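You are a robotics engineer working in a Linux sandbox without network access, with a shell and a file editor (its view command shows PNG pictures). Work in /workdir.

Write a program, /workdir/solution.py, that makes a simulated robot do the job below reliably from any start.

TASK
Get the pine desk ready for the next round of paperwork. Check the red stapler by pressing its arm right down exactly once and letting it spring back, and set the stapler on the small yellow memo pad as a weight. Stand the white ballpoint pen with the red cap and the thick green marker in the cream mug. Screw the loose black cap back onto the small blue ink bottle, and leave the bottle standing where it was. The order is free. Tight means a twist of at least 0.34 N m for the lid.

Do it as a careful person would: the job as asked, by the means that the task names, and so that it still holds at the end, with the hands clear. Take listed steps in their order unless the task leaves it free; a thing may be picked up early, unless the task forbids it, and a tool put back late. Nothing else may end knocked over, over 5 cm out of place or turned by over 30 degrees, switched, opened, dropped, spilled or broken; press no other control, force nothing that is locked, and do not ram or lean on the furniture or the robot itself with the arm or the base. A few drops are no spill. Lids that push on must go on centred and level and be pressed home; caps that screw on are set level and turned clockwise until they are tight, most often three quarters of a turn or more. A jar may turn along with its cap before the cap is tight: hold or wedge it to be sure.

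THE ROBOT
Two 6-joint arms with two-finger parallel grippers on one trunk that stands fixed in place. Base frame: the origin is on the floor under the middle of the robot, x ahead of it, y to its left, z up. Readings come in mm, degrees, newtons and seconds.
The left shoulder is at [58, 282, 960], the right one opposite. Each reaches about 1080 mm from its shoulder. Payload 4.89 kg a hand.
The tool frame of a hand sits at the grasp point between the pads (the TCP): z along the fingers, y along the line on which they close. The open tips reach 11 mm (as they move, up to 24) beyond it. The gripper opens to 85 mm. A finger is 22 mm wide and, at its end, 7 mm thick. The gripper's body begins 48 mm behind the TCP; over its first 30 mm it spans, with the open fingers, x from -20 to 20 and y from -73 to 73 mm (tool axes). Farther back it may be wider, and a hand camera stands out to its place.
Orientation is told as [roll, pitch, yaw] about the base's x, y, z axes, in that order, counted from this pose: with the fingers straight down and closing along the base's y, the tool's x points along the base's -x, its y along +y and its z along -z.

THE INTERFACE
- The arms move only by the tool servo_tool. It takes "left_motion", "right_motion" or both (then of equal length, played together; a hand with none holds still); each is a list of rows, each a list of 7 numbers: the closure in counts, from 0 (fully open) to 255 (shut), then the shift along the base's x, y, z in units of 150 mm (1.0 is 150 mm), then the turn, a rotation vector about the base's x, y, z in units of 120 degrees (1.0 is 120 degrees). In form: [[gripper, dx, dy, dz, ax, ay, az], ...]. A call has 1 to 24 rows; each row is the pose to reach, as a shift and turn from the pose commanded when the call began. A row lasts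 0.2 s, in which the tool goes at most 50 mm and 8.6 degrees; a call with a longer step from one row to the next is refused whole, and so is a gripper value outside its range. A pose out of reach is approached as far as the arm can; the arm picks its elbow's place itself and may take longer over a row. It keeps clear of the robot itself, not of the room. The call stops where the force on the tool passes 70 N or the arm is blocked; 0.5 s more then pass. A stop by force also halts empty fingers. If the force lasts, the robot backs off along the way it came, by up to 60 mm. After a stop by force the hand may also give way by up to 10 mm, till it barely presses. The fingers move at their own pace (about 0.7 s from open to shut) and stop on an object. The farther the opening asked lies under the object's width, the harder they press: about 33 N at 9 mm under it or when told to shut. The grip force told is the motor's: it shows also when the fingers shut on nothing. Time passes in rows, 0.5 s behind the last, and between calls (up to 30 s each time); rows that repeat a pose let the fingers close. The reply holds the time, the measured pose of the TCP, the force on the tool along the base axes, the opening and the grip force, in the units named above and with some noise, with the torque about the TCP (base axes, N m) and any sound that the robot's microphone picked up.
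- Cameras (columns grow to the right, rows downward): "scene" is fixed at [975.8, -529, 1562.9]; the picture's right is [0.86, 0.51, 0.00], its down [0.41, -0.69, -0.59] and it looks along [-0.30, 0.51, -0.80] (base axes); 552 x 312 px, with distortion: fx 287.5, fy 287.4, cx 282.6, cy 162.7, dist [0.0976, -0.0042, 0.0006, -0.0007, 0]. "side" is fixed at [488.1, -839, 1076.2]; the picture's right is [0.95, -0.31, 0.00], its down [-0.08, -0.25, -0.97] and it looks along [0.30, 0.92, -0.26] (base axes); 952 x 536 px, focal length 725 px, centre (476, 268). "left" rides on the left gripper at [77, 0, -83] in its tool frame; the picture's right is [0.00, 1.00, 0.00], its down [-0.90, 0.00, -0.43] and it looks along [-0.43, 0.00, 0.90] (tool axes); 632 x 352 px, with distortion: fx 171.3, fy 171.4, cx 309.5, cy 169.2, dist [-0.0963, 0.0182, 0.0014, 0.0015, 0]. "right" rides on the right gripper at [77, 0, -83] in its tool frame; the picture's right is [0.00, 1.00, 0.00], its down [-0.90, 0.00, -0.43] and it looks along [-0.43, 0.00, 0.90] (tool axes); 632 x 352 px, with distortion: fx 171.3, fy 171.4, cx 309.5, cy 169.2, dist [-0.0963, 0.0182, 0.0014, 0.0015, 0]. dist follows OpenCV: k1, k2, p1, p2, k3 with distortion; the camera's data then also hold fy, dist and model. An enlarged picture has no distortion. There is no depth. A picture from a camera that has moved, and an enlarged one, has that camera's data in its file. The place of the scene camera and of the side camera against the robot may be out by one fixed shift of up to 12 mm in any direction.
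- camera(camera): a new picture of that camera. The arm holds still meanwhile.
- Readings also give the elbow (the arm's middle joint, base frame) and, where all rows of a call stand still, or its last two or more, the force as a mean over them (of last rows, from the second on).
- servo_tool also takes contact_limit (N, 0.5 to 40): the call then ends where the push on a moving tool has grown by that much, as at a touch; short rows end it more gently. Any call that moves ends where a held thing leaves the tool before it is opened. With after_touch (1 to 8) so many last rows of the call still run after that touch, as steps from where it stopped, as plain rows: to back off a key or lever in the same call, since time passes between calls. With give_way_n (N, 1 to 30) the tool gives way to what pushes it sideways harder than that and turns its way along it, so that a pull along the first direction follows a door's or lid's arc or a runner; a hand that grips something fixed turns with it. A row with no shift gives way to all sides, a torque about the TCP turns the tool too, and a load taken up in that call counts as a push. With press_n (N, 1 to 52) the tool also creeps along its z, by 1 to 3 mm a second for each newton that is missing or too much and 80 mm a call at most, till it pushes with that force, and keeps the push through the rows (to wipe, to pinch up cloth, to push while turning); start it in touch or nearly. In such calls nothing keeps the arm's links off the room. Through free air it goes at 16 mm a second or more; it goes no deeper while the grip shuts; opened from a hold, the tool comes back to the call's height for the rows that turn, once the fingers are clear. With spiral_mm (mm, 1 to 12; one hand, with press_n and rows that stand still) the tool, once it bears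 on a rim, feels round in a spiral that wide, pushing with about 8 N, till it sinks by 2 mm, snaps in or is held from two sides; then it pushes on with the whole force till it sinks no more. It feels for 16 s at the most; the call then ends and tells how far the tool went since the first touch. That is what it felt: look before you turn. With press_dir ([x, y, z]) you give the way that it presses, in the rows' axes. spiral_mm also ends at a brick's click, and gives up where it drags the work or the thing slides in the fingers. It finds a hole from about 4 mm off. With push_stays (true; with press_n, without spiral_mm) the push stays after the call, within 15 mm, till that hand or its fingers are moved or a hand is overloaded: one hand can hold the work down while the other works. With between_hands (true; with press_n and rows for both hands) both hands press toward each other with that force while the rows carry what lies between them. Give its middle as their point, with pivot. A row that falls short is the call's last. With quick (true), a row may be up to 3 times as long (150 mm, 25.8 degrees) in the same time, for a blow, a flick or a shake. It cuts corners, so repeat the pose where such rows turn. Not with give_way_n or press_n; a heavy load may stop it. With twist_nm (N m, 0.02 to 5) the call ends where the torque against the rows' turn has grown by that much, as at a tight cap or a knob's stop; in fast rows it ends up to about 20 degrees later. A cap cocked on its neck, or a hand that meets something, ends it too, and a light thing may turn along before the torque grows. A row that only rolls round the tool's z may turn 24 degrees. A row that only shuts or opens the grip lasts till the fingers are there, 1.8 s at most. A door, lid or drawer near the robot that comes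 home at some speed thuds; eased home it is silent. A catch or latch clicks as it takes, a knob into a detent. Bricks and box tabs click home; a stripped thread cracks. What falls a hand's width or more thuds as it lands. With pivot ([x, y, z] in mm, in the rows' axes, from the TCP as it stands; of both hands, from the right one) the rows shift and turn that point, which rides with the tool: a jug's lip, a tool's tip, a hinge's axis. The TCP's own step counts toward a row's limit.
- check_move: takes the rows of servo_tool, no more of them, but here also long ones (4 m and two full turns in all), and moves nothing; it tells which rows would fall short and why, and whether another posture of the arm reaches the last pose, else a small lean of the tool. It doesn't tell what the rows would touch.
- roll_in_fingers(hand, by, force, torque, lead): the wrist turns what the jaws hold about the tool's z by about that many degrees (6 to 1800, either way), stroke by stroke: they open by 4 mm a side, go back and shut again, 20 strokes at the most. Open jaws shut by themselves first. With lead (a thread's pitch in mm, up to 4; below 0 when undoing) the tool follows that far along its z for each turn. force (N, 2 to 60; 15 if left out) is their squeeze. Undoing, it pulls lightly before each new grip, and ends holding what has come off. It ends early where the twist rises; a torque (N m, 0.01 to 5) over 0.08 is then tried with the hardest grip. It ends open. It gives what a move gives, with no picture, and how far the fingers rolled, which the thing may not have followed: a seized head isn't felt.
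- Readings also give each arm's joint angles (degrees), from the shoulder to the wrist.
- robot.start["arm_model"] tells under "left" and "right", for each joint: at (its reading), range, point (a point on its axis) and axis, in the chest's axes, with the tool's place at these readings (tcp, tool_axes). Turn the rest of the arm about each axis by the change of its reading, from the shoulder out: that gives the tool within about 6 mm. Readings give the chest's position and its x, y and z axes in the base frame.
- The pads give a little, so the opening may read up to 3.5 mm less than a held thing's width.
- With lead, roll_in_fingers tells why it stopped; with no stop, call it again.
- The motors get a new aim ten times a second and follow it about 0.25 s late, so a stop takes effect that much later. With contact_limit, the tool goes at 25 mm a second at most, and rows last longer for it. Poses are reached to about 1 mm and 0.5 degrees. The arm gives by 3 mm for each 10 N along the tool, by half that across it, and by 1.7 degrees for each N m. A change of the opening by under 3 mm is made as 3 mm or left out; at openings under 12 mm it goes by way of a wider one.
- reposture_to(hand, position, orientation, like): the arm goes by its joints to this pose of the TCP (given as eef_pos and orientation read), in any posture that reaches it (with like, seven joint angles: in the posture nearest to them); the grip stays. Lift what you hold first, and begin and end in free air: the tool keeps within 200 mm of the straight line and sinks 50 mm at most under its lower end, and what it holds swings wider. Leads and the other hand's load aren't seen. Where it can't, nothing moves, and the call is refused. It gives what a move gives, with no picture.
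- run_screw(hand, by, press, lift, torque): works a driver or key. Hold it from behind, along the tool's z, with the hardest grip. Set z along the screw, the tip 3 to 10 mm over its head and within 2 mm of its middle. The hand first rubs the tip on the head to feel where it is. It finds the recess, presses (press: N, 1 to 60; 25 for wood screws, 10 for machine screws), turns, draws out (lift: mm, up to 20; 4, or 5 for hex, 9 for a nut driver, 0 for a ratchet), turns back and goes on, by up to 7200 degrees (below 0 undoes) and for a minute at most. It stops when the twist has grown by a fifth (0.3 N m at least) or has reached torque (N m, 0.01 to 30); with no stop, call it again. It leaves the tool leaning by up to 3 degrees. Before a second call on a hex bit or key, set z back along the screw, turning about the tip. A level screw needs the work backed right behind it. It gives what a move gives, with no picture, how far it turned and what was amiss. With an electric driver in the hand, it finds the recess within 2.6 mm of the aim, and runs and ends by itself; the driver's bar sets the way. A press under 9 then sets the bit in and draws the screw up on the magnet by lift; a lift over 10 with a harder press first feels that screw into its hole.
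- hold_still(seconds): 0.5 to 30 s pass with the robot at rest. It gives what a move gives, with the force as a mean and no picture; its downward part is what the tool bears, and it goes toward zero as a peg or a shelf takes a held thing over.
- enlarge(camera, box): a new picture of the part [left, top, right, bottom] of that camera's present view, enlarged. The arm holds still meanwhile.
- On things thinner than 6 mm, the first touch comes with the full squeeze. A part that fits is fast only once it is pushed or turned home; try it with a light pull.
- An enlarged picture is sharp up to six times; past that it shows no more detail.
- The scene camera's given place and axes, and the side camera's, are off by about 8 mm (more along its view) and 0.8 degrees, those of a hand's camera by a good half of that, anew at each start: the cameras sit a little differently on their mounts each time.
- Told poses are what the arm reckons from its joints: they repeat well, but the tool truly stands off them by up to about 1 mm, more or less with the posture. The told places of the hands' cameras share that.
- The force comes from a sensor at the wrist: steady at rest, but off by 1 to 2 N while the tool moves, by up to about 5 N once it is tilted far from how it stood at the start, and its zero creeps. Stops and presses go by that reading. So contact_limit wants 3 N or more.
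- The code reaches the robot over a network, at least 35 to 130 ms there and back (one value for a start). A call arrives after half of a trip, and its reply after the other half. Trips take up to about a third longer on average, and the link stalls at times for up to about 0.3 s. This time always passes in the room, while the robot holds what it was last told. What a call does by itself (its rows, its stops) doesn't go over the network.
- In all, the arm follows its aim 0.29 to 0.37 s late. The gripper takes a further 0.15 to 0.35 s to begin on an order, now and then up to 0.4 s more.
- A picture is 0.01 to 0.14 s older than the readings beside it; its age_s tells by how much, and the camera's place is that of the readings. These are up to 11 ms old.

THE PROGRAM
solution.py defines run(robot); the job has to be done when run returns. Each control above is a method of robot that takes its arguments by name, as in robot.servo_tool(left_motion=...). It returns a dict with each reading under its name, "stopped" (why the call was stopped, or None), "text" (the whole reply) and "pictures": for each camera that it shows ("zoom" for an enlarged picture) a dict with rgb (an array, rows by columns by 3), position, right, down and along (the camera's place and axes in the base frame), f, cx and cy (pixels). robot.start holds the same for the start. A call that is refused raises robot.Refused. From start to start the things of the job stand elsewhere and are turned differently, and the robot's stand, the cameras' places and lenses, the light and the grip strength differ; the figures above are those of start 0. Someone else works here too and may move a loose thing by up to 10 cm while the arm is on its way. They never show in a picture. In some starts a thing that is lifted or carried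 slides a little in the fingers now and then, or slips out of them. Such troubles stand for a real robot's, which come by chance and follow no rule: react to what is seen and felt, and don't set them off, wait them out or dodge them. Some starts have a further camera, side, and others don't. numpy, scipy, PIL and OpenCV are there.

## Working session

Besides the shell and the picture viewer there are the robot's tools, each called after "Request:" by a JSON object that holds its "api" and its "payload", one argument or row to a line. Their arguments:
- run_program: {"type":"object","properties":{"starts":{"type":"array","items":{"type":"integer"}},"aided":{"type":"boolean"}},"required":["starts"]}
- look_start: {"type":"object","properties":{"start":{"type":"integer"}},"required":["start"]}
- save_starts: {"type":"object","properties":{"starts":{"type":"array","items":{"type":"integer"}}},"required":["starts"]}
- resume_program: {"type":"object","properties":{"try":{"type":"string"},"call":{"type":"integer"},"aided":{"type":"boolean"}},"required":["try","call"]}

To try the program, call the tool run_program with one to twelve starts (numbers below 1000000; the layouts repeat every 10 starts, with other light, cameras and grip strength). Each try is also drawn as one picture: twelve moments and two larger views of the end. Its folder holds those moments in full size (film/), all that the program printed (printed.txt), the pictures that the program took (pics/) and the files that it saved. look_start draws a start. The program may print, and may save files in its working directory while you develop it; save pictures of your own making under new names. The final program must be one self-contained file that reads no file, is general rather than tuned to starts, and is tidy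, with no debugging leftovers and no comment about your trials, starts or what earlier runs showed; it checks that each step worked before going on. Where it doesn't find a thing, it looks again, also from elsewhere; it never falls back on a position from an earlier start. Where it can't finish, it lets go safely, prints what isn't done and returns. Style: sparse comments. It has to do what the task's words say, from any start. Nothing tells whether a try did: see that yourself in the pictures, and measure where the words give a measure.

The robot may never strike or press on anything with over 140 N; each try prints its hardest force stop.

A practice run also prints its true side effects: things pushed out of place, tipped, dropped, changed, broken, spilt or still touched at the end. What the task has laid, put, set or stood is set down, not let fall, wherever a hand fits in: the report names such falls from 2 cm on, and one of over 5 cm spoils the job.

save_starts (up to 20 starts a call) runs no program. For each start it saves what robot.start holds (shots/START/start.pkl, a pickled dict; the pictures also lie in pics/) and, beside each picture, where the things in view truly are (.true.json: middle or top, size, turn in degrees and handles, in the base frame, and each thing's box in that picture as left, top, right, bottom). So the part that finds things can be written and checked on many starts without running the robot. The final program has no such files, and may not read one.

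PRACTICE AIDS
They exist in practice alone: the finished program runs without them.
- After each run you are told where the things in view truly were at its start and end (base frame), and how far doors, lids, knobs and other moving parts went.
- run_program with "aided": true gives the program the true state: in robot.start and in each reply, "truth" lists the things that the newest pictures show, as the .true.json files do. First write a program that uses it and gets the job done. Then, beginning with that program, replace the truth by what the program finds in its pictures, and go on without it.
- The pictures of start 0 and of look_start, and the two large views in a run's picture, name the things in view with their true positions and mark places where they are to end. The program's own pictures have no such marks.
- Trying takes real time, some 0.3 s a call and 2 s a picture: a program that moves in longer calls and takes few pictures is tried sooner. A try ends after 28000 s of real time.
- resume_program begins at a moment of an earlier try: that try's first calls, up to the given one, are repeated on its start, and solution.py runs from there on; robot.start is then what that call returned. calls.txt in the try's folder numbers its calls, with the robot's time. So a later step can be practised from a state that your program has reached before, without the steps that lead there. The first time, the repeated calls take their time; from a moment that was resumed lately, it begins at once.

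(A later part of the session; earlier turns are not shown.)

```bash
cd /workdir && ls && wc -l src/*.py dev/*.py && cat src/1_arm.py
```

```text
M.pkl
__pycache__
dev
ed.py
ev
lg
mk
mont
off.py
pics
runs
shots
solution.py
src
start0
t1.py
t2.py
t3.py
t4.py
t5.py
t6.py
t7.py
truth.py
v
  198 src/1_arm.py
  149 src/2_view.py
  150 src/3_things.py
   90 src/4_desk.py
  272 src/5_hands.py
  305 src/6_job.py
   62 dev/base.py
   25 dev/e1.py
   26 dev/e2.py
   27 dev/e3.py
   18 dev/e4.py
   26 dev/e5.py
   29 dev/e6.py
   37 dev/e7.py
    8 dev/e8.py
    8 dev/extra.py
   41 dev/shim.py
   28 dev/wrap.py
 1499 total
"""Tidy the desk: cap the ink bottle, check and place the stapler, stand two pens in the mug.

Lengths are in mm and angles in degrees, in the base frame unless named otherwise.
"""
import copy
import functools
import itertools
from collections import namedtuple

import cv2
import numpy as np
from scipy import ndimage
from scipy.optimize import least_squares
from scipy.spatial import ConvexHull, cKDTree
from scipy.spatial.distance import cdist
from scipy.spatial.transform import Rotation

UP = np.array([0.0, 0.0, 1.0])
DOWN = np.diag([-1.0, 1.0, -1.0])
CAMERA = np.array([77.0, 0.0, -83.0])
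CAMERA_AXES = np.array([[0.0, -0.903, -0.43], [1.0, 0.0, 0.0], [0.0, -0.43, 0.903]])
MAX_STRETCH = 803.0
MAX_ROLL = 165.0

Pose = namedtuple("Pose", "p R")


class Failed(Exception):
    """A step did not work out; it may be tried again after a new look."""


def unit(v):
    return np.asarray(v, float) / max(np.linalg.norm(v), 1e-9)


def wrap(angle):
    return (angle + 180.0) % 360.0 - 180.0


def heading(yaw):
    return np.array([np.cos(np.radians(yaw)), np.sin(np.radians(yaw)), 0.0])


def bearing(v):
    return np.degrees(np.arctan2(v[1], v[0]))


def apart(a, b):
    return float(np.hypot(a[0] - b[0], a[1] - b[1]))


def turn(axis, angle):
    return cv2.Rodrigues(unit(axis) * np.radians(angle))[0]


def rotvec(R):
    return Rotation.from_matrix(R).as_rotvec(degrees=True)


def attitude(yaw, tilt=0.0):
    """Fingers down and tilted toward the heading yaw; the camera trails behind them."""
    return turn(UP, yaw) @ turn([0, 1, 0], -tilt) @ DOWN


def raised(pose, dz):
    return Pose(pose.p + UP * dz, pose.R)


def swung(pose, centre, angle):
    Q = turn(UP, angle)
    return Pose(centre + Q @ (pose.p - centre), Q @ pose.R)


def compose(frame, local):
    return Pose(frame.p + frame.R @ local.p, frame.R @ local.R)


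def inverse(pose):
    return Pose(-pose.p @ pose.R, pose.R.T)


def tip_reach(opening):
    return float(np.interp(opening, [0, 15, 30, 42, 60, 85], [23.7, 23.7, 23.2, 22.0, 18.4, 10.6]))


class Arm:
    """One arm: its kinematics, the pose last commanded and the latest readings."""

    def __init__(self, robot, side):
        self.robot, self.side = robot, side
        self.sign = 1.0 if side == "left" else -1.0
        model = robot.start["arm_model"][side]
        points, axes = np.array(model["point"]), np.array(model["axis"])
        self.base = points[0] + robot.start["chest position"]
        self.offset = (points[5] - points[0]) @ axes[1]
        self.wrist_link = abs((points[6] - points[5]) @ axes[5])
        self.hand_length = abs((model["tcp"] - points[5]) @ axes[6])
        self.read(robot.start)
        self.pose = self.measured
        self.opening = self.width
        self.load = None

    def read(self, reply):
        def get(name):
            return np.array(reply[f"{self.side}_{name}"], float)

        R = Rotation.from_euler("xyz", get("orientation"), degrees=True).as_matrix() @ DOWN
        self.measured = Pose(get("eef_pos"), R)
        self.force, self.moment, self.width = get("contact_force"), get("moment"), float(get("width"))

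    def wrist(self, pose):
        """The wrist's centre, the normal of the arm's plane and the axis of the last but one joint."""
        centre = pose.p - self.hand_length * pose.R[:, 2]
        skew = np.degrees(np.arcsin(np.clip(self.offset / apart(centre, self.base), -1, 1)))
        normal = heading(bearing(centre - self.base) - skew + 90.0)
        return centre, normal, unit(np.cross(pose.R[:, 2], normal))

    def roll(self, pose):
        axis = self.wrist(pose)[2]
        return bearing([-axis @ pose.R[:, 0], -axis @ pose.R[:, 1]])

    def reaches(self, *poses):
        for pose in poses:
            centre, normal, axis = self.wrist(pose)
            stretch = np.linalg.norm(centre - self.wrist_link * axis - self.offset * normal - self.base)
            if not 300 < stretch < MAX_STRETCH or abs(self.roll(pose)) > MAX_ROLL or abs(normal @ pose.R[:, 2]) > 0.9:
                return False
        return True

    def drawn_in(self, pose):
        """The pose, pulled toward the shoulder as far as it takes to reach it."""
        inward = heading(bearing(self.base - pose.p))
        nearer = (Pose(pose.p + inward * pull, pose.R) for pull in range(0, 200, 10))
        return next(filter(self.reaches, nearer), pose)

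    def spheres(self, pose, opening):
        """Spheres (x, y, z, radius) that fill the hand, its wrist and what it carries."""
        tip, pad = tip_reach(opening), opening / 2
        finger = np.array([(6, pad + 4, tip - 5, 5), (-6, pad + 4, tip - 5, 5), (0, pad + 7, tip - 22, 11),
                           (0, pad + 16, tip - 48, 15), (0, 48, -62, 21), (0, 20, -70, 22)])
        body = [(0, 0, -125, 42), (0, 0, -190, 45), (-40, 0, -102, 26), (83, 0, -100, 22)]
        hand = np.vstack([finger, finger * [1, -1, 1, 1], body, *([self.load.spheres] if self.load else [])])
        hand[:, :3] = hand[:, :3] @ pose.R.T + pose.p
        centre, normal, axis = self.wrist(pose)
        links = np.cumsum([centre, -self.wrist_link * axis, -self.offset * normal], axis=0)
        return np.vstack([hand, np.c_[links, [58] * 3]])

    def path(self, start, end, step=45.0, swing=8.0):
        """Poses along a straight line, rolling the way round that the last joint allows."""
        z0, z1 = start.R[:, 2], end.R[:, 2]
        axis = np.cross(z0, z1)
        lean = bearing([z0 @ z1, np.linalg.norm(axis)])
        x = (turn(axis, lean) @ start.R).T @ end.R[:, 0]
        by_joint = self.roll(end) - self.roll(start)
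        spin = by_joint + wrap(-bearing(x) - by_joint)
        count = int(np.ceil(max(np.linalg.norm(end.p - start.p) / step, np.hypot(lean, spin) / swing, 1)))
        return [Pose(start.p + (end.p - start.p) * t, turn(axis, lean * t) @ turn(-z0, spin * t) @ start.R)
                for t in np.arange(1, count + 1) / count]

    def follow(self, poses, **limits):
        """Play the poses; returns why the motion was stopped, or None."""
        counts = float(np.clip(round(255 - 3 * self.opening), 0, 255))
        for first in range(0, len(poses), 24):
            part, start = poses[first:first + 24], self.pose
            rows = [[counts, *((q.p - start.p) / 150).tolist(), *(rotvec(q.R @ start.R.T) / 120).tolist()] for q in part]
            reply = self.robot.servo_tool(**{f"{self.side}_motion": rows}, **limits)
            self.read(reply)
            if reply["stopped"] or "out of reach" in reply["text"]:
                self.pose = self.measured
                return reply["stopped"] or "out of reach"
            self.pose = part[-1]
        return None

    def move(self, *goals, step=45.0, swing=8.0):
        legs = zip((self.pose, *goals), goals)
        stopped = self.follow([q for a, b in legs for q in self.path(a, b, step, swing)] + [goals[-1]])
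        if stopped:
            raise Failed(f"the {self.side} arm was stopped: {stopped}")

    def feel(self, goal, force=4.0, step=4.0):
        """Go slowly toward the goal; returns whether something was touched on the way."""
        stopped = self.follow(self.path(self.pose, goal, step), contact_limit=force)
        if stopped and "as much as was asked" not in stopped:
            raise Failed(f"the {self.side} arm was stopped: {stopped}")
        return bool(stopped)

    def settle(self, goal, within=0.35):
        """Reach the goal in free air and trim away what the servo leaves over."""
        self.move(goal, step=20.0)
        for _ in range(3):
            if np.linalg.norm(self.measured.p - goal.p) < within:
                break
            self.pose = self.measured
            self.move(goal)

    def jaws(self, opening):
        self.opening = opening
        self.follow([self.pose])
```

```bash
cd /workdir && cat src/2_view.py src/3_things.py
```

```text
PINE = np.array([160.0, 102.0, 58.0])
AREA = ((480.0, -880.0), (1160.0, 880.0))


def blur(image, sigma):
    return cv2.GaussianBlur(image.astype(np.float32), (0, 0), sigma)


def disc(radius):
    return cv2.getStructuringElement(cv2.MORPH_ELLIPSE, (2 * int(radius) + 1,) * 2)


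def grid(cell, z):
    """Points of a level plane over the space ahead of the robot."""
    x, y = np.meshgrid(*(np.arange(low, high, cell) for low, high in zip(*AREA)), indexing="ij")
    return np.dstack([x, y, np.full_like(x, z)])


def sample(plane, cell, points, order=1):
    index = np.moveaxis((points[..., :2] - AREA[0]) / cell, -1, 0)
    return ndimage.map_coordinates(plane, index, order=order, mode="nearest")


class View:
    """An enlarged picture from a hand's camera, sorted into colours."""

    def __init__(self, picture, mount, gain):
        self.raw = np.asarray(picture["rgb"])
        self.f = picture["f"]
        self.centre = np.array([picture["cx"], picture["cy"]]) - 0.5
        self.told = Pose(np.array(picture["position"]), np.column_stack([picture[k] for k in ("right", "down", "along")]))
        self.correct(mount)
        self.balance(gain)

    def correct(self, mount):
        self.eye = self.told.p + self.told.R @ mount[:3]
        self.R = self.told.R @ turn(mount[3:6], np.linalg.norm(mount[3:6]))

    def balance(self, gain):
        self.rgb = blur(self.raw * gain, 0.7)
        hue, sat, val = cv2.split(cv2.cvtColor(self.rgb, cv2.COLOR_RGB2HSV))
        hue = (hue + 60) % 360 - 60
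        warmth = self.rgb[..., 0] - self.rgb[..., 2]
        pine = (hue > 9) & (hue < 38) & (sat > 0.43) & (warmth > 30)
        glare = (hue > -5) & (hue < 27) & (sat > 0.14) & (sat <= 0.43) & (val > 125)
        yellow = (hue > 39) & (hue < 65) & (sat > 0.48) & (val > 70)
        self.masks = {
            "pine": pine,
            "other": ~(pine | glare),
            "desk": pine | glare | yellow,
            "red": (hue > -25) & (hue < 8) & (sat > 0.43) & (warmth > 18),
            "yellow": yellow,
            "green": (hue > 72) & (hue < 175) & (sat > 0.22) & (sat * val > 12),
            "blue": (hue > 208) & (hue < 265) & (sat > 0.3) & (warmth < -12),
            "dark": (self.rgb[..., :2].max(2) < 105) & (warmth < 38) & (val < 150),
            "cream": (sat < 0.42) & (((hue > 30) & (hue < 100)) | (sat < 0.12)),
            "pen": ~pine & ((hue < 25) | (hue > 190) | (sat < 0.11)) & (~glare | (sat < 0.18)),
            "white": (sat < 0.27) & (val > 110) & (~glare | (sat < 0.18)),
        }

    def project(self, points):
        local = (points - self.eye) @ self.R
        return self.centre + self.f * local[..., :2] / np.maximum(local[..., 2:], 1.0)

    def shows(self, points):
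        pixels = self.project(points)
        return ((pixels >= 0) & (pixels <= np.array(self.raw.shape[1::-1]) - 1)).all(-1)

    def locate(self, pixels, z):
        rays = (np.asarray(pixels, float) - self.centre) / self.f @ self.R[:, :2].T + self.R[:, 2]
        return self.eye + rays * (z - self.eye[2]) / np.minimum(rays[..., 2:], -1e-3)

    def flatten(self, image, plane):
        return cv2.remap(image.astype(np.float32), self.project(plane).astype(np.float32), None, cv2.INTER_LINEAR)

    def grain(self, cell, z):
        """The wood's grain as seen from straight above, and where it is seen well."""
        plane = grid(cell, z)
        soft = max(0.3 * cell * self.f / (self.eye[2] - z), 0.3)
        pine = np.uint8(self.flatten(blur(self.masks["pine"], soft), plane) > 0.99)
        pine = cv2.erode(pine, disc(4 / cell))
        warmth = np.log(np.maximum(self.rgb @ np.float32([0.5, 0.5, -1]), 5))
        warmth = pine * self.flatten(blur(warmth, soft), plane)
        fine, broad = (blur(warmth, s) / (blur(pine, s) + 1e-6) for s in (1.0, 4.0))
        near = np.linalg.norm(plane - self.eye, axis=2) < 1.7 * (self.eye[2] - z)
        return np.tanh(8.0 * (fine - broad), dtype=float), near & (cv2.erode(pine, disc(2)) > 0)


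def rough_height(views):
    """The height at which the views agree best on the desk's grain."""
    def agreement(z):
        planes = np.array([np.prod(view.grain(6.0, z), axis=0) for view in views])
        return (planes.sum(0) ** 2).sum() / ((planes ** 2).sum() + 1e-6)

    lowest = min(view.eye[2] for view in views)
    return max(np.arange(lowest - 420, lowest - 130, 8.0), key=agreement)


def calibrate(views, z, felt):
    """Find how the camera sits on its mount by matching the grain across the views.

    Also returns the desk's height, which stays as given where it was felt.
    """
    guess = first = np.r_[np.zeros(6), z]
    prior = np.array([0.01] * 3 + [0.1] * 3 + [10.0 if felt else 0.0])
    for cell in (6.0, 3.0, 1.5, 1.0):
        planes, valid = map(np.array, zip(*(view.grain(cell, guess[6]) for view in views)))
        mean = (planes * valid).sum(0) / np.maximum(valid.sum(0), 1)
        worth = np.hypot(*np.gradient(mean)) * np.maximum(valid.sum(0) - 1, 0)
        chosen = worth > np.quantile(worth, 1 - min(12000 / worth.size, 0.2))
        points, valid, level = grid(cell, 0.0)[chosen], valid[:, chosen], guess[6]
        before = [copy.copy(view) for view in views]

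        def misfit(trial):
            values = []
            for view, old, plane in zip(views, before, planes):
                view.correct(trial)
                values.append(sample(plane, cell, old.locate(view.project(points + UP * trial[6]), level)))
            values = np.array(values)
            return np.r_[(values - (values * valid).sum(0) / valid.sum(0))[valid], cell * prior * (trial - first)]

        guess = least_squares(misfit, guess, loss="soft_l1", f_scale=0.08, ftol=1e-4, max_nfev=15,
                              x_scale=[1, 1, 1, 0.2, 0.2, 0.2, 1]).x
        for view in views:
            view.correct(guess)
    return guess[:6], guess[6]


class Camera:
    """The camera on one hand."""

    def __init__(self, robot, side):
        self.robot, self.side = robot, side
        picture = robot.start["pictures"][side]
        self.f, self.centre = picture["f"], np.array([picture["cx"], picture["cy"]])
        self.mount, self.gain = np.zeros(6), np.ones(3)

    @staticmethod
    def slopes(pose, points):
        local = ((points - pose.p) @ pose.R - CAMERA) @ CAMERA_AXES
        return local[:, :2] / np.maximum(local[:, 2:], 1.0)

    def shoot(self, low=(-1.04, -0.99), high=(1.04, 0.16)):
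        """An enlarged picture between these slopes; by default all that the fingers leave free."""
        corners = np.maximum(self.centre + self.f * np.array([low, high]), 0)
        reply = self.robot.enlarge(camera=self.side, box=np.int64(corners).ravel().tolist())
        return View(reply["pictures"]["zoom"], self.mount, self.gain)


PEN_LENGTH = 138.0
MUG_HEIGHT, MUG_FLOOR, MUG_BORE = 95.0, 7.0, 35.0
BOTTLE_HEIGHT, BOTTLE_WIDTH = 53.0, 44.0
CAP_HEIGHT, CAP_WIDTH = 11.0, 30.0
PAD_HEIGHT = 8.0
STAPLER_WIDTH = 40.0

# parts: convex pieces with their colours (None: any). A thing is noticed by a patch of its colour that is at least
# core in radius and lies about its anchor; it is tried in so many turns and has to score at least least.
Shape = namedtuple("Shape", "parts colour core anchor turns least")
Thing = namedtuple("Thing", "name p R score")


def lathe(*profile):
    """Points of a round body about z, from pairs of height and radius."""
    return np.array([r * heading(a) + z * UP for z, r in profile for a in range(0, 360, 12)])


def rod(height, *profile):
    return lathe(*profile)[::2, [2, 0, 1]] + height * UP


def prism(half_width, *outline):
    return np.array([(x, y, z) for x, z in outline for y in (-half_width, half_width)], float)


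def box(x0, x1, half_width, z0, z1):
    return prism(half_width, (x0, z0), (x1, z0), (x0, z1), (x1, z1))


SHAPES = {
    "stapler": Shape([(None, box(-67.5, 67.5, 20, 0, 4)), ("red", box(-66, 66, 16.5, 4, 8)),
                      ("red", box(46, 62, 14, 8, 32)),
                      ("red", prism(12, (-60, 38), (-58, 51), (-38, 56), (58, 33), (58, 22)))],
                     "red", 0, (0, 0, 30), 12, 0.72),
    "pad": Shape([("yellow", box(-37.5, 37.5, 50, 7, 8)), (None, box(-37.5, 37.5, 50, 0, 8))],
                 "yellow", 0, (0, 0, 8), 12, 0.68),
    "pen": Shape([("red", rod(4.6, (-69, 2.5), (-63, 4.6), (-20, 4.6))),
                  ("white", rod(4.6, (-19, 4.2), (53, 4.2), (68, 1)))],
                 "red", 0, (-44, 0, 5), 36, 0.5),
    "marker": Shape([("green", rod(7, (-69, 3.5), (-62, 7.2), (-18, 7.2))),
                     ("green", rod(7, (-18, 6.4), (53, 6.4), (69, 1)))],
                    "green", 0, (-4, 0, 7), 24, 0.62),
    "mug": Shape([("other", lathe((0, 38), (95, 39))), ("cream", lathe((95, 39))),
                  ("other", prism(5.5, (39, 86), (62, 86), (77, 68), (77, 45), (60, 25), (39, 22)))],
                 "cream", 18, (0, 0, 75), 16, 0.78),
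    "bottle": Shape([("dark", lathe((28, 22), (31, 22), (41, 14.5))), ("dark", lathe((41, 12), (53, 12))),
                     ("other", lathe((0, 20.5), (2, 22), (31, 22))), (None, lathe((45, 15), (57, 15)))],
                    "blue", 0, (0, 0, 33), 1, 0.7),
    "cap": Shape([("dark", lathe((0, 15), (11, 15)))], "dark", 7, (0, 0, 6), 1, 0.68),
}


def points_of(thing):
    return np.vstack([points for _, points in SHAPES[thing.name].parts]) @ thing.R.T + thing.p


def fill(size, pixels):
    hull = cv2.convexHull(np.int32(np.round(pixels * 16)))
    return cv2.fillConvexPoly(np.zeros(size, np.uint8), hull, 1, shift=4)


def match(view, thing):
    """How well the picture's colours fill the thing's outline and stop there, and how much desk lies round it."""
    parts = [(colour, view.project(points @ thing.R.T + thing.p)) for colour, points in SHAPES[thing.name].parts]
    rim = int(np.clip(8.0 * view.f / np.linalg.norm(thing.p - view.eye), 4, 24))
    pixels = np.vstack([outline for _, outline in parts])
    low, high = np.int64(pixels.min(0)) - rim - 1, np.int64(pixels.max(0)) + rim + 2
    if max(high - low) > 900:
        return 0.0, 0.0
    size, shift = tuple((high - low).tolist()), np.float32([[1, 0, -low[0]], [0, 1, -low[1]]])

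    def seen(colour):
        return cv2.warpAffine(view.masks[colour].view(np.uint8), shift, size, flags=cv2.INTER_NEAREST)

    drawn = {}
    for colour, outline in parts:
        drawn[colour] = drawn.get(colour, 0) | fill(size[::-1], outline - low)
    whole = np.bitwise_or.reduce(list(drawn.values()))
    ring = cv2.dilate(whole, np.ones((2 * rim + 1,) * 2, np.uint8)) - whole
    drawn.pop(None, None)
    score, count = 1.0, cv2.countNonZero
    for colour, inside in drawn.items():
        mask = seen(colour)
        score *= count(mask & inside) / (count(inside) + count(mask & ring) + 1e-6)
    return score ** (1 / len(drawn)), count(ring & seen("desk")) / count(ring)


def climb(value, start, moves, steps):
    """Pattern search along the moves for the highest value; returns it and where it lies."""
    at, best = np.array(start, float), value(start)
    for step in steps:
        for _ in range(6):
            was = best
            for change in np.r_[moves, -moves] * step:
                trial = value(at + change)
                if trial > best:
                    at, best = at + change, trial
            if best == was:
                break
    return best, at


def detect(view, name, z, hint=None):
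    """The places where the view shows the thing standing at height z, best first."""
    shape = SHAPES[name]
    anchor = np.array(shape.anchor, float)

    def placed(q, score=0.0):
        return Thing(name, np.array([q[0], q[1], z]), turn(UP, q[2]), score)

    def value(q):
        return match(view, placed(q))[0]

    def refined(q, steps):
        moves = turn(UP, q[2]).T * [1, 1, 1.2]
        return climb(value, q, moves if shape.turns > 1 else moves[:2], steps)

    mask = cv2.morphologyEx(view.masks[shape.colour].view(np.uint8), cv2.MORPH_CLOSE, disc(1))
    mask = cv2.morphologyEx(mask, cv2.MORPH_OPEN, disc(shape.core * view.f / (view.eye[2] - z)))
    _, _, stats, centres = cv2.connectedComponentsWithStats(mask)
    yaws = np.arange(0, 360, 360 / shape.turns)
    seeds = [[*hint.p[:2], bearing(hint.R[:, 0])]] if hint else []
    for area, spot in zip(stats[1:, cv2.CC_STAT_AREA], view.locate(centres[1:], z + anchor[2])):
        if 60 < area * (np.linalg.norm(spot - view.eye) / view.f) ** 2 < 60000 and apart(spot, view.eye) < 500:
            seeds.append(max(([*(spot - turn(UP, yaw) @ anchor)[:2], yaw] for yaw in yaws), key=value))
    found = []
    for seed in sorted(seeds, key=value)[-3:]:
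        score, q = refined(seed, (6, 3))
        if score < shape.least - 0.2:
            continue
        others = sorted((q + UP * yaw for yaw in yaws[1:]), key=value)[-1:]
        score, q = max((refined(start, (4, 2, 1, 0.5, 0.25)) for start in [q, *others]), key=lambda fit: fit[0])
        if score >= shape.least and match(view, placed(q))[1] > 0.35:
            found.append(placed(q, score))
    return sorted(found, key=lambda thing: -thing.score)


def detect_across(views, name, z):
    """The place of the thing on which most views agree, or None."""
    found = [thing for view in views for thing in detect(view, name, z)]

    def support(thing):
        showing = sum(view.shows(points_of(thing)).all() for view in views)
        excess = [other.score - SHAPES[name].least for other in found if apart(other.p, thing.p) < 8]
        return sum(excess) / (max(showing, len(excess)) + 1) + 0.01 * thing.score

    return max(found, key=support, default=None)
```

```bash
cd /workdir && cat src/4_desk.py src/5_hands.py
```

```text
CELL = 7.0
MARGIN = 16.0


@functools.cache
def solid(name):
    """A search tree of points that fill the thing, in its own frame."""
    filled = []
    for _, points in SHAPES[name].parts:
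        axes = [np.linspace(low, high, int((high - low) / CELL) + 2) for low, high in zip(points.min(0), points.max(0))]
        cells = np.array(list(itertools.product(*axes)))
        faces = ConvexHull(points, qhull_options="QJ").equations
        filled.append(cells[(cells @ faces[:, :3].T + faces[:, 3]).max(1) < 1.0])
    return cKDTree(np.vstack(filled))


def height_of(name):
    return solid(name).maxes[2]


def squeeze(gaps):
    """The cost of coming close, from the gaps of each sphere at each pose."""
    return float((np.maximum(MARGIN - gaps.min(-1), 0) ** 3).sum()) / 30


class Desk:
    """What is known of the desk: its height and outline, the things of the job and the clutter round them."""

    def __init__(self):
        self.z = None
        self.things = {}
        self.lost = set(SHAPES)
        self.inset = self.clutter = None

    def note(self, thing):
        self.things[thing.name] = thing
        self.lost.discard(thing.name)

    def lose(self, name):
        self.things.pop(name, None)
        self.lost.add(name)

    def ceiling(self):
        """The height up to which something unseen may stand anywhere."""
        return self.z + max(map(height_of, self.lost), default=0.0)

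    def chart(self, views):
        """Find the top's outline, and carve away the space through which some view sees bare desk."""
        plane = grid(CELL, self.z)
        shown = sum(view.shows(plane) for view in views)
        pine = sum(view.flatten(view.masks["pine"], plane) for view in views)
        bare = cv2.morphologyEx(np.uint8(pine > 0.75 * np.maximum(shown, 1)), cv2.MORPH_OPEN, disc(4))
        patches = ndimage.label(bare)[0]
        large = np.bincount(patches.ravel())[patches] * bare > 200
        top = fill(bare.shape, np.argwhere(large)[:, ::-1])
        self.inset = CELL * (ndimage.distance_transform_edt(top) - ndimage.distance_transform_edt(1 - top))

        ahead = np.cumsum(top, axis=0) == 0
        tallest = np.where(ahead, np.where(self.inset < -45, 50, 0), 110)
        strange = []
        for view in views:
            known = np.zeros(view.raw.shape[:2], np.uint8)
            for points in map(points_of, self.things.values()):
                if view.shows(points).any():
                    known |= fill(known.shape, view.project(points))
            strange.append(~view.masks["desk"] & (cv2.dilate(known, disc(5)) == 0))
        filled = []
        for height in np.arange(2.0, tallest.max(), CELL):
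            layer = plane + height * UP
            free = sum(view.flatten(view.masks["desk"], layer) > 0.9 for view in views)
            taken = sum(view.flatten(mask, layer) > 0.5 for view, mask in zip(views, strange))
            tallest[(free > 0) & (height < CELL)] = 0
            filled.append(layer[(free == 0) & (taken > 1) & (height < tallest)])
        self.clutter = cKDTree(np.vstack(filled))

    def crowding(self, spheres, *ignored):
        """The cost of how close the spheres (poses by spheres by x, y, z, radius) come to things and clutter."""
        centres, radii = spheres[..., :3], spheres[..., 3]
        far = MARGIN + radii.max()
        cost = squeeze(self.clutter.query(centres, distance_upper_bound=far)[0] - radii)
        for name, thing in self.things.items():
            if name not in ignored:
                cost += 3 * squeeze(solid(name).query((centres - thing.p) @ thing.R, distance_upper_bound=far)[0] - radii)
        return cost

    def spots(self):
        """Places well inside the top's outline."""
        return grid(CELL, self.z)[::3, ::3][self.inset[::3, ::3] > 45]


LEAN = 22.0
SURVEY = ((810, 330, 1000, 10, 14), (790, 130, 1020, 0, 8), (810, -60, 1000, -10, 16),
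          (830, 170, 975, 60, 15), (860, 330, 975, -65, 15))
WIDTHS = {"stapler": 40.0, "bottle": 44.0, "cap": 30.0, "pen": 10.0, "marker": 15.0}

# grip: the tool's pose in the frame of the thing, which was taken up at origin
Load = namedtuple("Load", "origin grip spheres")


def pinch(name, point, yaw, tilt, clearance):
    """The grip, in the thing's frame, that points at the point and keeps the fingertips so far above its foot."""
    R, slant = attitude(yaw, tilt), np.radians(abs(tilt))
    back = tip_reach(WIDTHS[name]) + 11.0 * np.tan(slant) - (point[2] - clearance) / np.cos(slant)
    return Pose(point - back * R[:, 2], R)


def grips(name):
    """The ways to take the thing, each with its cost."""
    if name == "stapler":
        return [(abs(tilt), pinch(name, 6 * UP, yaw, tilt, 1.5)) for yaw in (0, 180) for tilt in range(-24, 25, 8)]
    if name == "bottle":
        return [(tilt, pinch(name, 18 * UP, yaw, tilt, 5.0)) for yaw in range(0, 360, 30) for tilt in (0, 12, 24, 36)]
    if name == "cap":
        return [(9 * tilt, pinch(name, 6 * UP, yaw, tilt, 1.5)) for yaw in range(0, 360, 30) for tilt in (0, 12, 24)]
    return [(2 * abs(tilt + 15), pinch(name, 48 * heading(yaw) + WIDTHS[name] / 2 * UP, yaw, tilt, 0.8))
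            for yaw in (0, 180) for tilt in (0, -15, -30)]


def spheres_of(name, frame):
    points = solid(name).data
    points = points[::len(points) // 150 + 1]
    return np.c_[points @ frame.R.T + frame.p, [4.0] * len(points)]


def cheapest(options, further_cost, what):
    """Of options (cost, *choice), the choice that costs least once its further cost is added."""
    least, best = np.inf, None
    for cost, *choice in sorted(options, key=lambda option: option[0]):
        if cost >= least:
            break
        cost += further_cost(*choice)
        if cost < least:
            least, best = cost, choice
    if best is None:
        raise Failed(f"found no way to {what}")
    return best


class Hands:
    """Both arms at the desk: looking, moving about, taking up and setting down."""

    def __init__(self, robot):
        self.arms = self.left, self.right = Arm(robot, "left"), Arm(robot, "right")
        self.cameras = {arm: Camera(robot, arm.side) for arm in self.arms}
        self.desk = Desk()
        self.surveys = 0
        self.snags = []

    def other(self, arm):
        return self.left if arm is self.right else self.right

    def strain(self, arm, poses, opening, *ignored):
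        """The cost of having the hand at these poses; infinite where it cannot reach them."""
        if not arm.reaches(*poses):
            return np.inf
        spheres = np.array([arm.spheres(pose, opening) for pose in poses])
        cost = self.desk.crowding(spheres, *ignored)
        other = self.other(arm)
        if other.load:
            mine, theirs = spheres.reshape(-1, 4), other.spheres(other.pose, other.width)
            theirs = theirs[theirs[:, 3] > 12]
            gaps = cdist(mine[:, :3], theirs[:, :3]) - mine[:, 3:] - theirs[:, 3]
            cost += 3 * squeeze(gaps.reshape(len(poses), -1))
        return cost

    def park(self, arm):
        rest = Pose(np.array([520.0, 360.0 * arm.sign, 1030.0]), attitude(0))
        if np.allclose(arm.pose.p, rest.p):
            return
        if self.desk.clutter is None:
            arm.move(rest)
        else:
            arm.move(*self.route(arm, rest))

    def route(self, arm, goal):
        """Waypoints to the goal that keep clear of everything; a load goes round rather than over."""
        start = arm.pose
        across = heading(bearing(goal.p - start.p) + 90)

        def waypoints(lift, detour):
            level = min(start.p[2], goal.p[2]) + lift
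            up, over = (arm.drawn_in(raised(end, max(level - end.p[2], 0))) for end in (start, goal))
            between = [up, *arm.path(up, over)]
            middle = between[len(between) // 2]
            aside = [Pose(middle.p + detour * across, middle.R)] if detour else []
            return [up] * int(level > start.p[2]) + aside + [over] * int(level > goal.p[2]) + [goal]

        def cost(lift, detour):
            ends = waypoints(lift, detour)
            poses = [pose for a, b in zip([start, *ends], ends) for pose in arm.path(a, b, 18.0, 12.0)]
            spheres = np.array([arm.spheres(pose, arm.width) for pose in poses])
            return self.strain(arm, poses, arm.width) + squeeze(spheres[..., 2] - spheres[..., 3] - self.desk.ceiling())

        toll = 1.0 if arm.load else 0.2
        options = [(toll * lift + 0.3 * abs(detour), lift, detour)
                   for lift in (0, 15, 35, 60, 90, 130, 180) for detour in (0, -50, 50, -110, 110)]
        return waypoints(*cheapest(options, cost, f"move the {arm.side} hand"))

    def travel(self, arm, goal):
        if not self.other(arm).load:
            self.park(self.other(arm))
        arm.move(*self.route(arm, goal), step=25.0 if arm.load else 40.0)

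    def tour(self, arm):
        """Pictures of the arm's half of the desk, from other places each time."""
        self.park(self.other(arm))
        if self.surveys:
            self.park(arm)
        arm.opening = 85.0
        outward = (140 if arm is self.right else 0) - 50 * (self.surveys % 3)
        views = []
        for x, y, z, yaw, tilt in SURVEY:
            arm.move(arm.drawn_in(Pose(np.array([x, arm.sign * (y + outward), z]), attitude(arm.sign * yaw, tilt))))
            views.append(self.cameras[arm].shoot())
        return views

    def take_stock(self, views, names):
        for name in names:
            self.desk.lose(name)
            if thing := detect_across(views, name, self.desk.z):
                self.desk.note(thing)
        self.desk.chart(views)

    def get_bearings(self):
        """Look over the desk, feel its height and learn how each camera sits and sees."""
        tours = {arm: self.tour(arm) for arm in (self.right, self.left)}
        heights = []
        for arm, views in tours.items():
            gain = self.cameras[arm].gain = PINE / np.median(np.vstack([v.rgb[v.masks["pine"]] for v in views]), axis=0)
            for view in views:
                view.balance(gain)
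            heights.append(calibrate(views, rough_height(views), felt=False)[1])
        self.desk.z = np.mean(heights)
        self.desk.chart(sum(tours.values(), []))
        self.desk.z = self.touch_desk(self.left)
        for arm, views in tours.items():
            self.cameras[arm].mount = calibrate(views, self.desk.z, felt=True)[0]
        self.take_stock(sum(tours.values(), []), SHAPES)
        self.surveys = 1

    def touch_desk(self, arm):
        options = [(0.2 * apart(spot, (800, 150)), Pose(spot + tip_reach(0) * UP, attitude(0))) for spot in self.desk.spots()]
        pose, = cheapest(options, lambda q: self.strain(arm, [q], 40.0), "touch the desk")
        arm.opening = 0.0
        self.travel(arm, raised(pose, 25))
        if not arm.feel(raised(pose, -20), 3.0, 3.0):
            raise Failed("did not feel the desk")
        z = arm.measured.p[2] - tip_reach(0)
        arm.move(raised(arm.pose, 40))
        return z

    def survey(self, names):
        self.take_stock(self.tour(self.right) + self.tour(self.left), names)
        self.surveys += 1

    def view_of(self, arm, thing, pose):
        """A close picture of the thing, taken from as near the pose as fingers and load allow."""
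        camera, points = self.cameras[arm], points_of(thing)
        held = camera.slopes(arm.load.grip, solid(arm.load.origin.name).data) if arm.load else np.array([[0.0, 1.0]])
        aside, ahead = abs(held[:, 0]).max() + 0.08, held[:, 1].min() - 0.1

        def cost(stand):
            u, v = camera.slopes(stand, points).T
            if v.min() < -0.9 or v.max() > 0 or abs(u).max() > 1.2 or (v.max() > ahead and max(u.min(), -u.max()) < aside):
                return np.inf
            return self.strain(arm, [stand], arm.width)

        steps = range(-160, 161, 20)
        options = [(toll + np.linalg.norm(shift), Pose(pose.p + shift, R))
                   for toll, R in [(0, pose.R)] + [(80, attitude(0, 15))] * (not arm.load)
                   for shift in itertools.product(steps, steps, (0, 30, 60, 100, 150))]
        self.travel(arm, *cheapest(options, cost, f"see the {thing.name}"))
        slopes = camera.slopes(arm.pose, points)
        return camera.shoot(slopes.min(0) - 0.16, slopes.max(0) + 0.16)

    def inspect(self, arm, thing, pose):
        """Find the thing anew from close by, also if it has been moved a little."""
        found = detect(self.view_of(arm, thing, pose), thing.name, thing.p[2], thing)
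        found = found or detect(self.cameras[arm].shoot(), thing.name, thing.p[2])
        found = [new for new in found if apart(new.p, thing.p) < 130]
        if not found:
            self.desk.lose(thing.name)
            raise Failed(f"the {thing.name} is no longer where it was seen")
        self.desk.note(found[0])
        return found[0]

    def aim(self, thing, hover, plan):
        """Plan a pose at the thing and look from above it, until the look bears the plan out."""
        for _ in range(4):
            arm, pose = plan(thing)
            thing, old = self.inspect(arm, thing, raised(pose, hover)), thing
            if apart(thing.p, old.p) < 8:
                return plan(thing)
        raise Failed(f"the {thing.name} does not stay in one place")

    def straddle(self, arm, pose, hover, opening):
        """Lower the open fingers round a thing."""
        arm.opening = opening
        self.travel(arm, raised(pose, hover))
        if arm.feel(pose, step=5.0):
            if arm.pose.p[2] > pose.p[2] + 4:
                self.snags.append(pose)
                raise Failed(f"the {arm.side} hand met something on its way down")
            arm.move(raised(arm.pose, 1.5))

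    def shut_on(self, arm, name):
        arm.jaws(0.0)
        if abs(arm.width - WIDTHS[name]) > 4.5:
            raise Failed(f"the fingers did not close on the {name}")

    def let_go(self, arm):
        arm.jaws(min(arm.width + 15, 85))
        arm.load = None

    def pick(self, thing, targets=()):
        """Take the thing up in a grip that also suits one of the targets (cost, pose); returns the arm."""
        name = thing.name
        hover, opening = height_of(name) + 16, WIDTHS[name] + 22

        def plan(seen):
            def cost(arm, grip):
                pose = compose(seen, grip)
                onward = min((toll for toll, target in targets if arm.reaches(raised(compose(target, grip), 20))),
                             default=np.inf if targets else 0)
                snagged = sum(np.allclose(pose.p, p, atol=5) and np.allclose(pose.R, R, atol=0.3) for p, R in self.snags)
                return (onward + 300 * snagged + 0.1 * abs(arm.roll(pose))
                        + self.strain(arm, [pose, raised(pose, hover)], opening, name))

            options = [(toll + 0.3 * apart(seen.p, arm.base), arm, grip) for arm in self.arms for toll, grip in grips(name)]
            arm, grip = cheapest(options, cost, f"take the {name}")
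            arm.opening = opening
            return arm, compose(seen, grip)

        arm, pose = self.aim(thing, hover, plan)
        self.straddle(arm, pose, hover, opening)
        self.shut_on(arm, name)
        thing = self.desk.things.pop(name)
        grip = compose(inverse(thing), arm.measured)
        arm.load = Load(thing, grip, spheres_of(name, inverse(grip)))
        arm.move(raised(arm.pose, 20), step=10.0)
        return arm

    def landing(self, arm, targets):
        """The hand's pose that brings its load to the best of the targets."""
        options = [(toll, compose(target, arm.load.grip)) for toll, target in targets]
        options = [(toll + 0.05 * np.linalg.norm(rotvec(pose.R @ arm.pose.R.T)), pose) for toll, pose in options]
        return cheapest(options, lambda pose: self.strain(arm, [pose, raised(pose, 20)], arm.width + 20, "pad"),
                        f"set the {arm.load.origin.name} down")[0]

    def set_down(self, arm, pose):
        self.travel(arm, raised(pose, 20))
        if not arm.feel(raised(pose, -5), step=3.0):
            raise Failed(f"found nothing to set the {arm.load.origin.name} on")
        self.leave(arm)

    def leave(self, arm):
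        name = arm.load.origin.name
        self.desk.note(Thing(name, *compose(arm.measured, inverse(arm.load.grip)), 1.0))
        self.let_go(arm)
        arm.move(arm.drawn_in(raised(arm.pose, height_of(name) + 16)))
```

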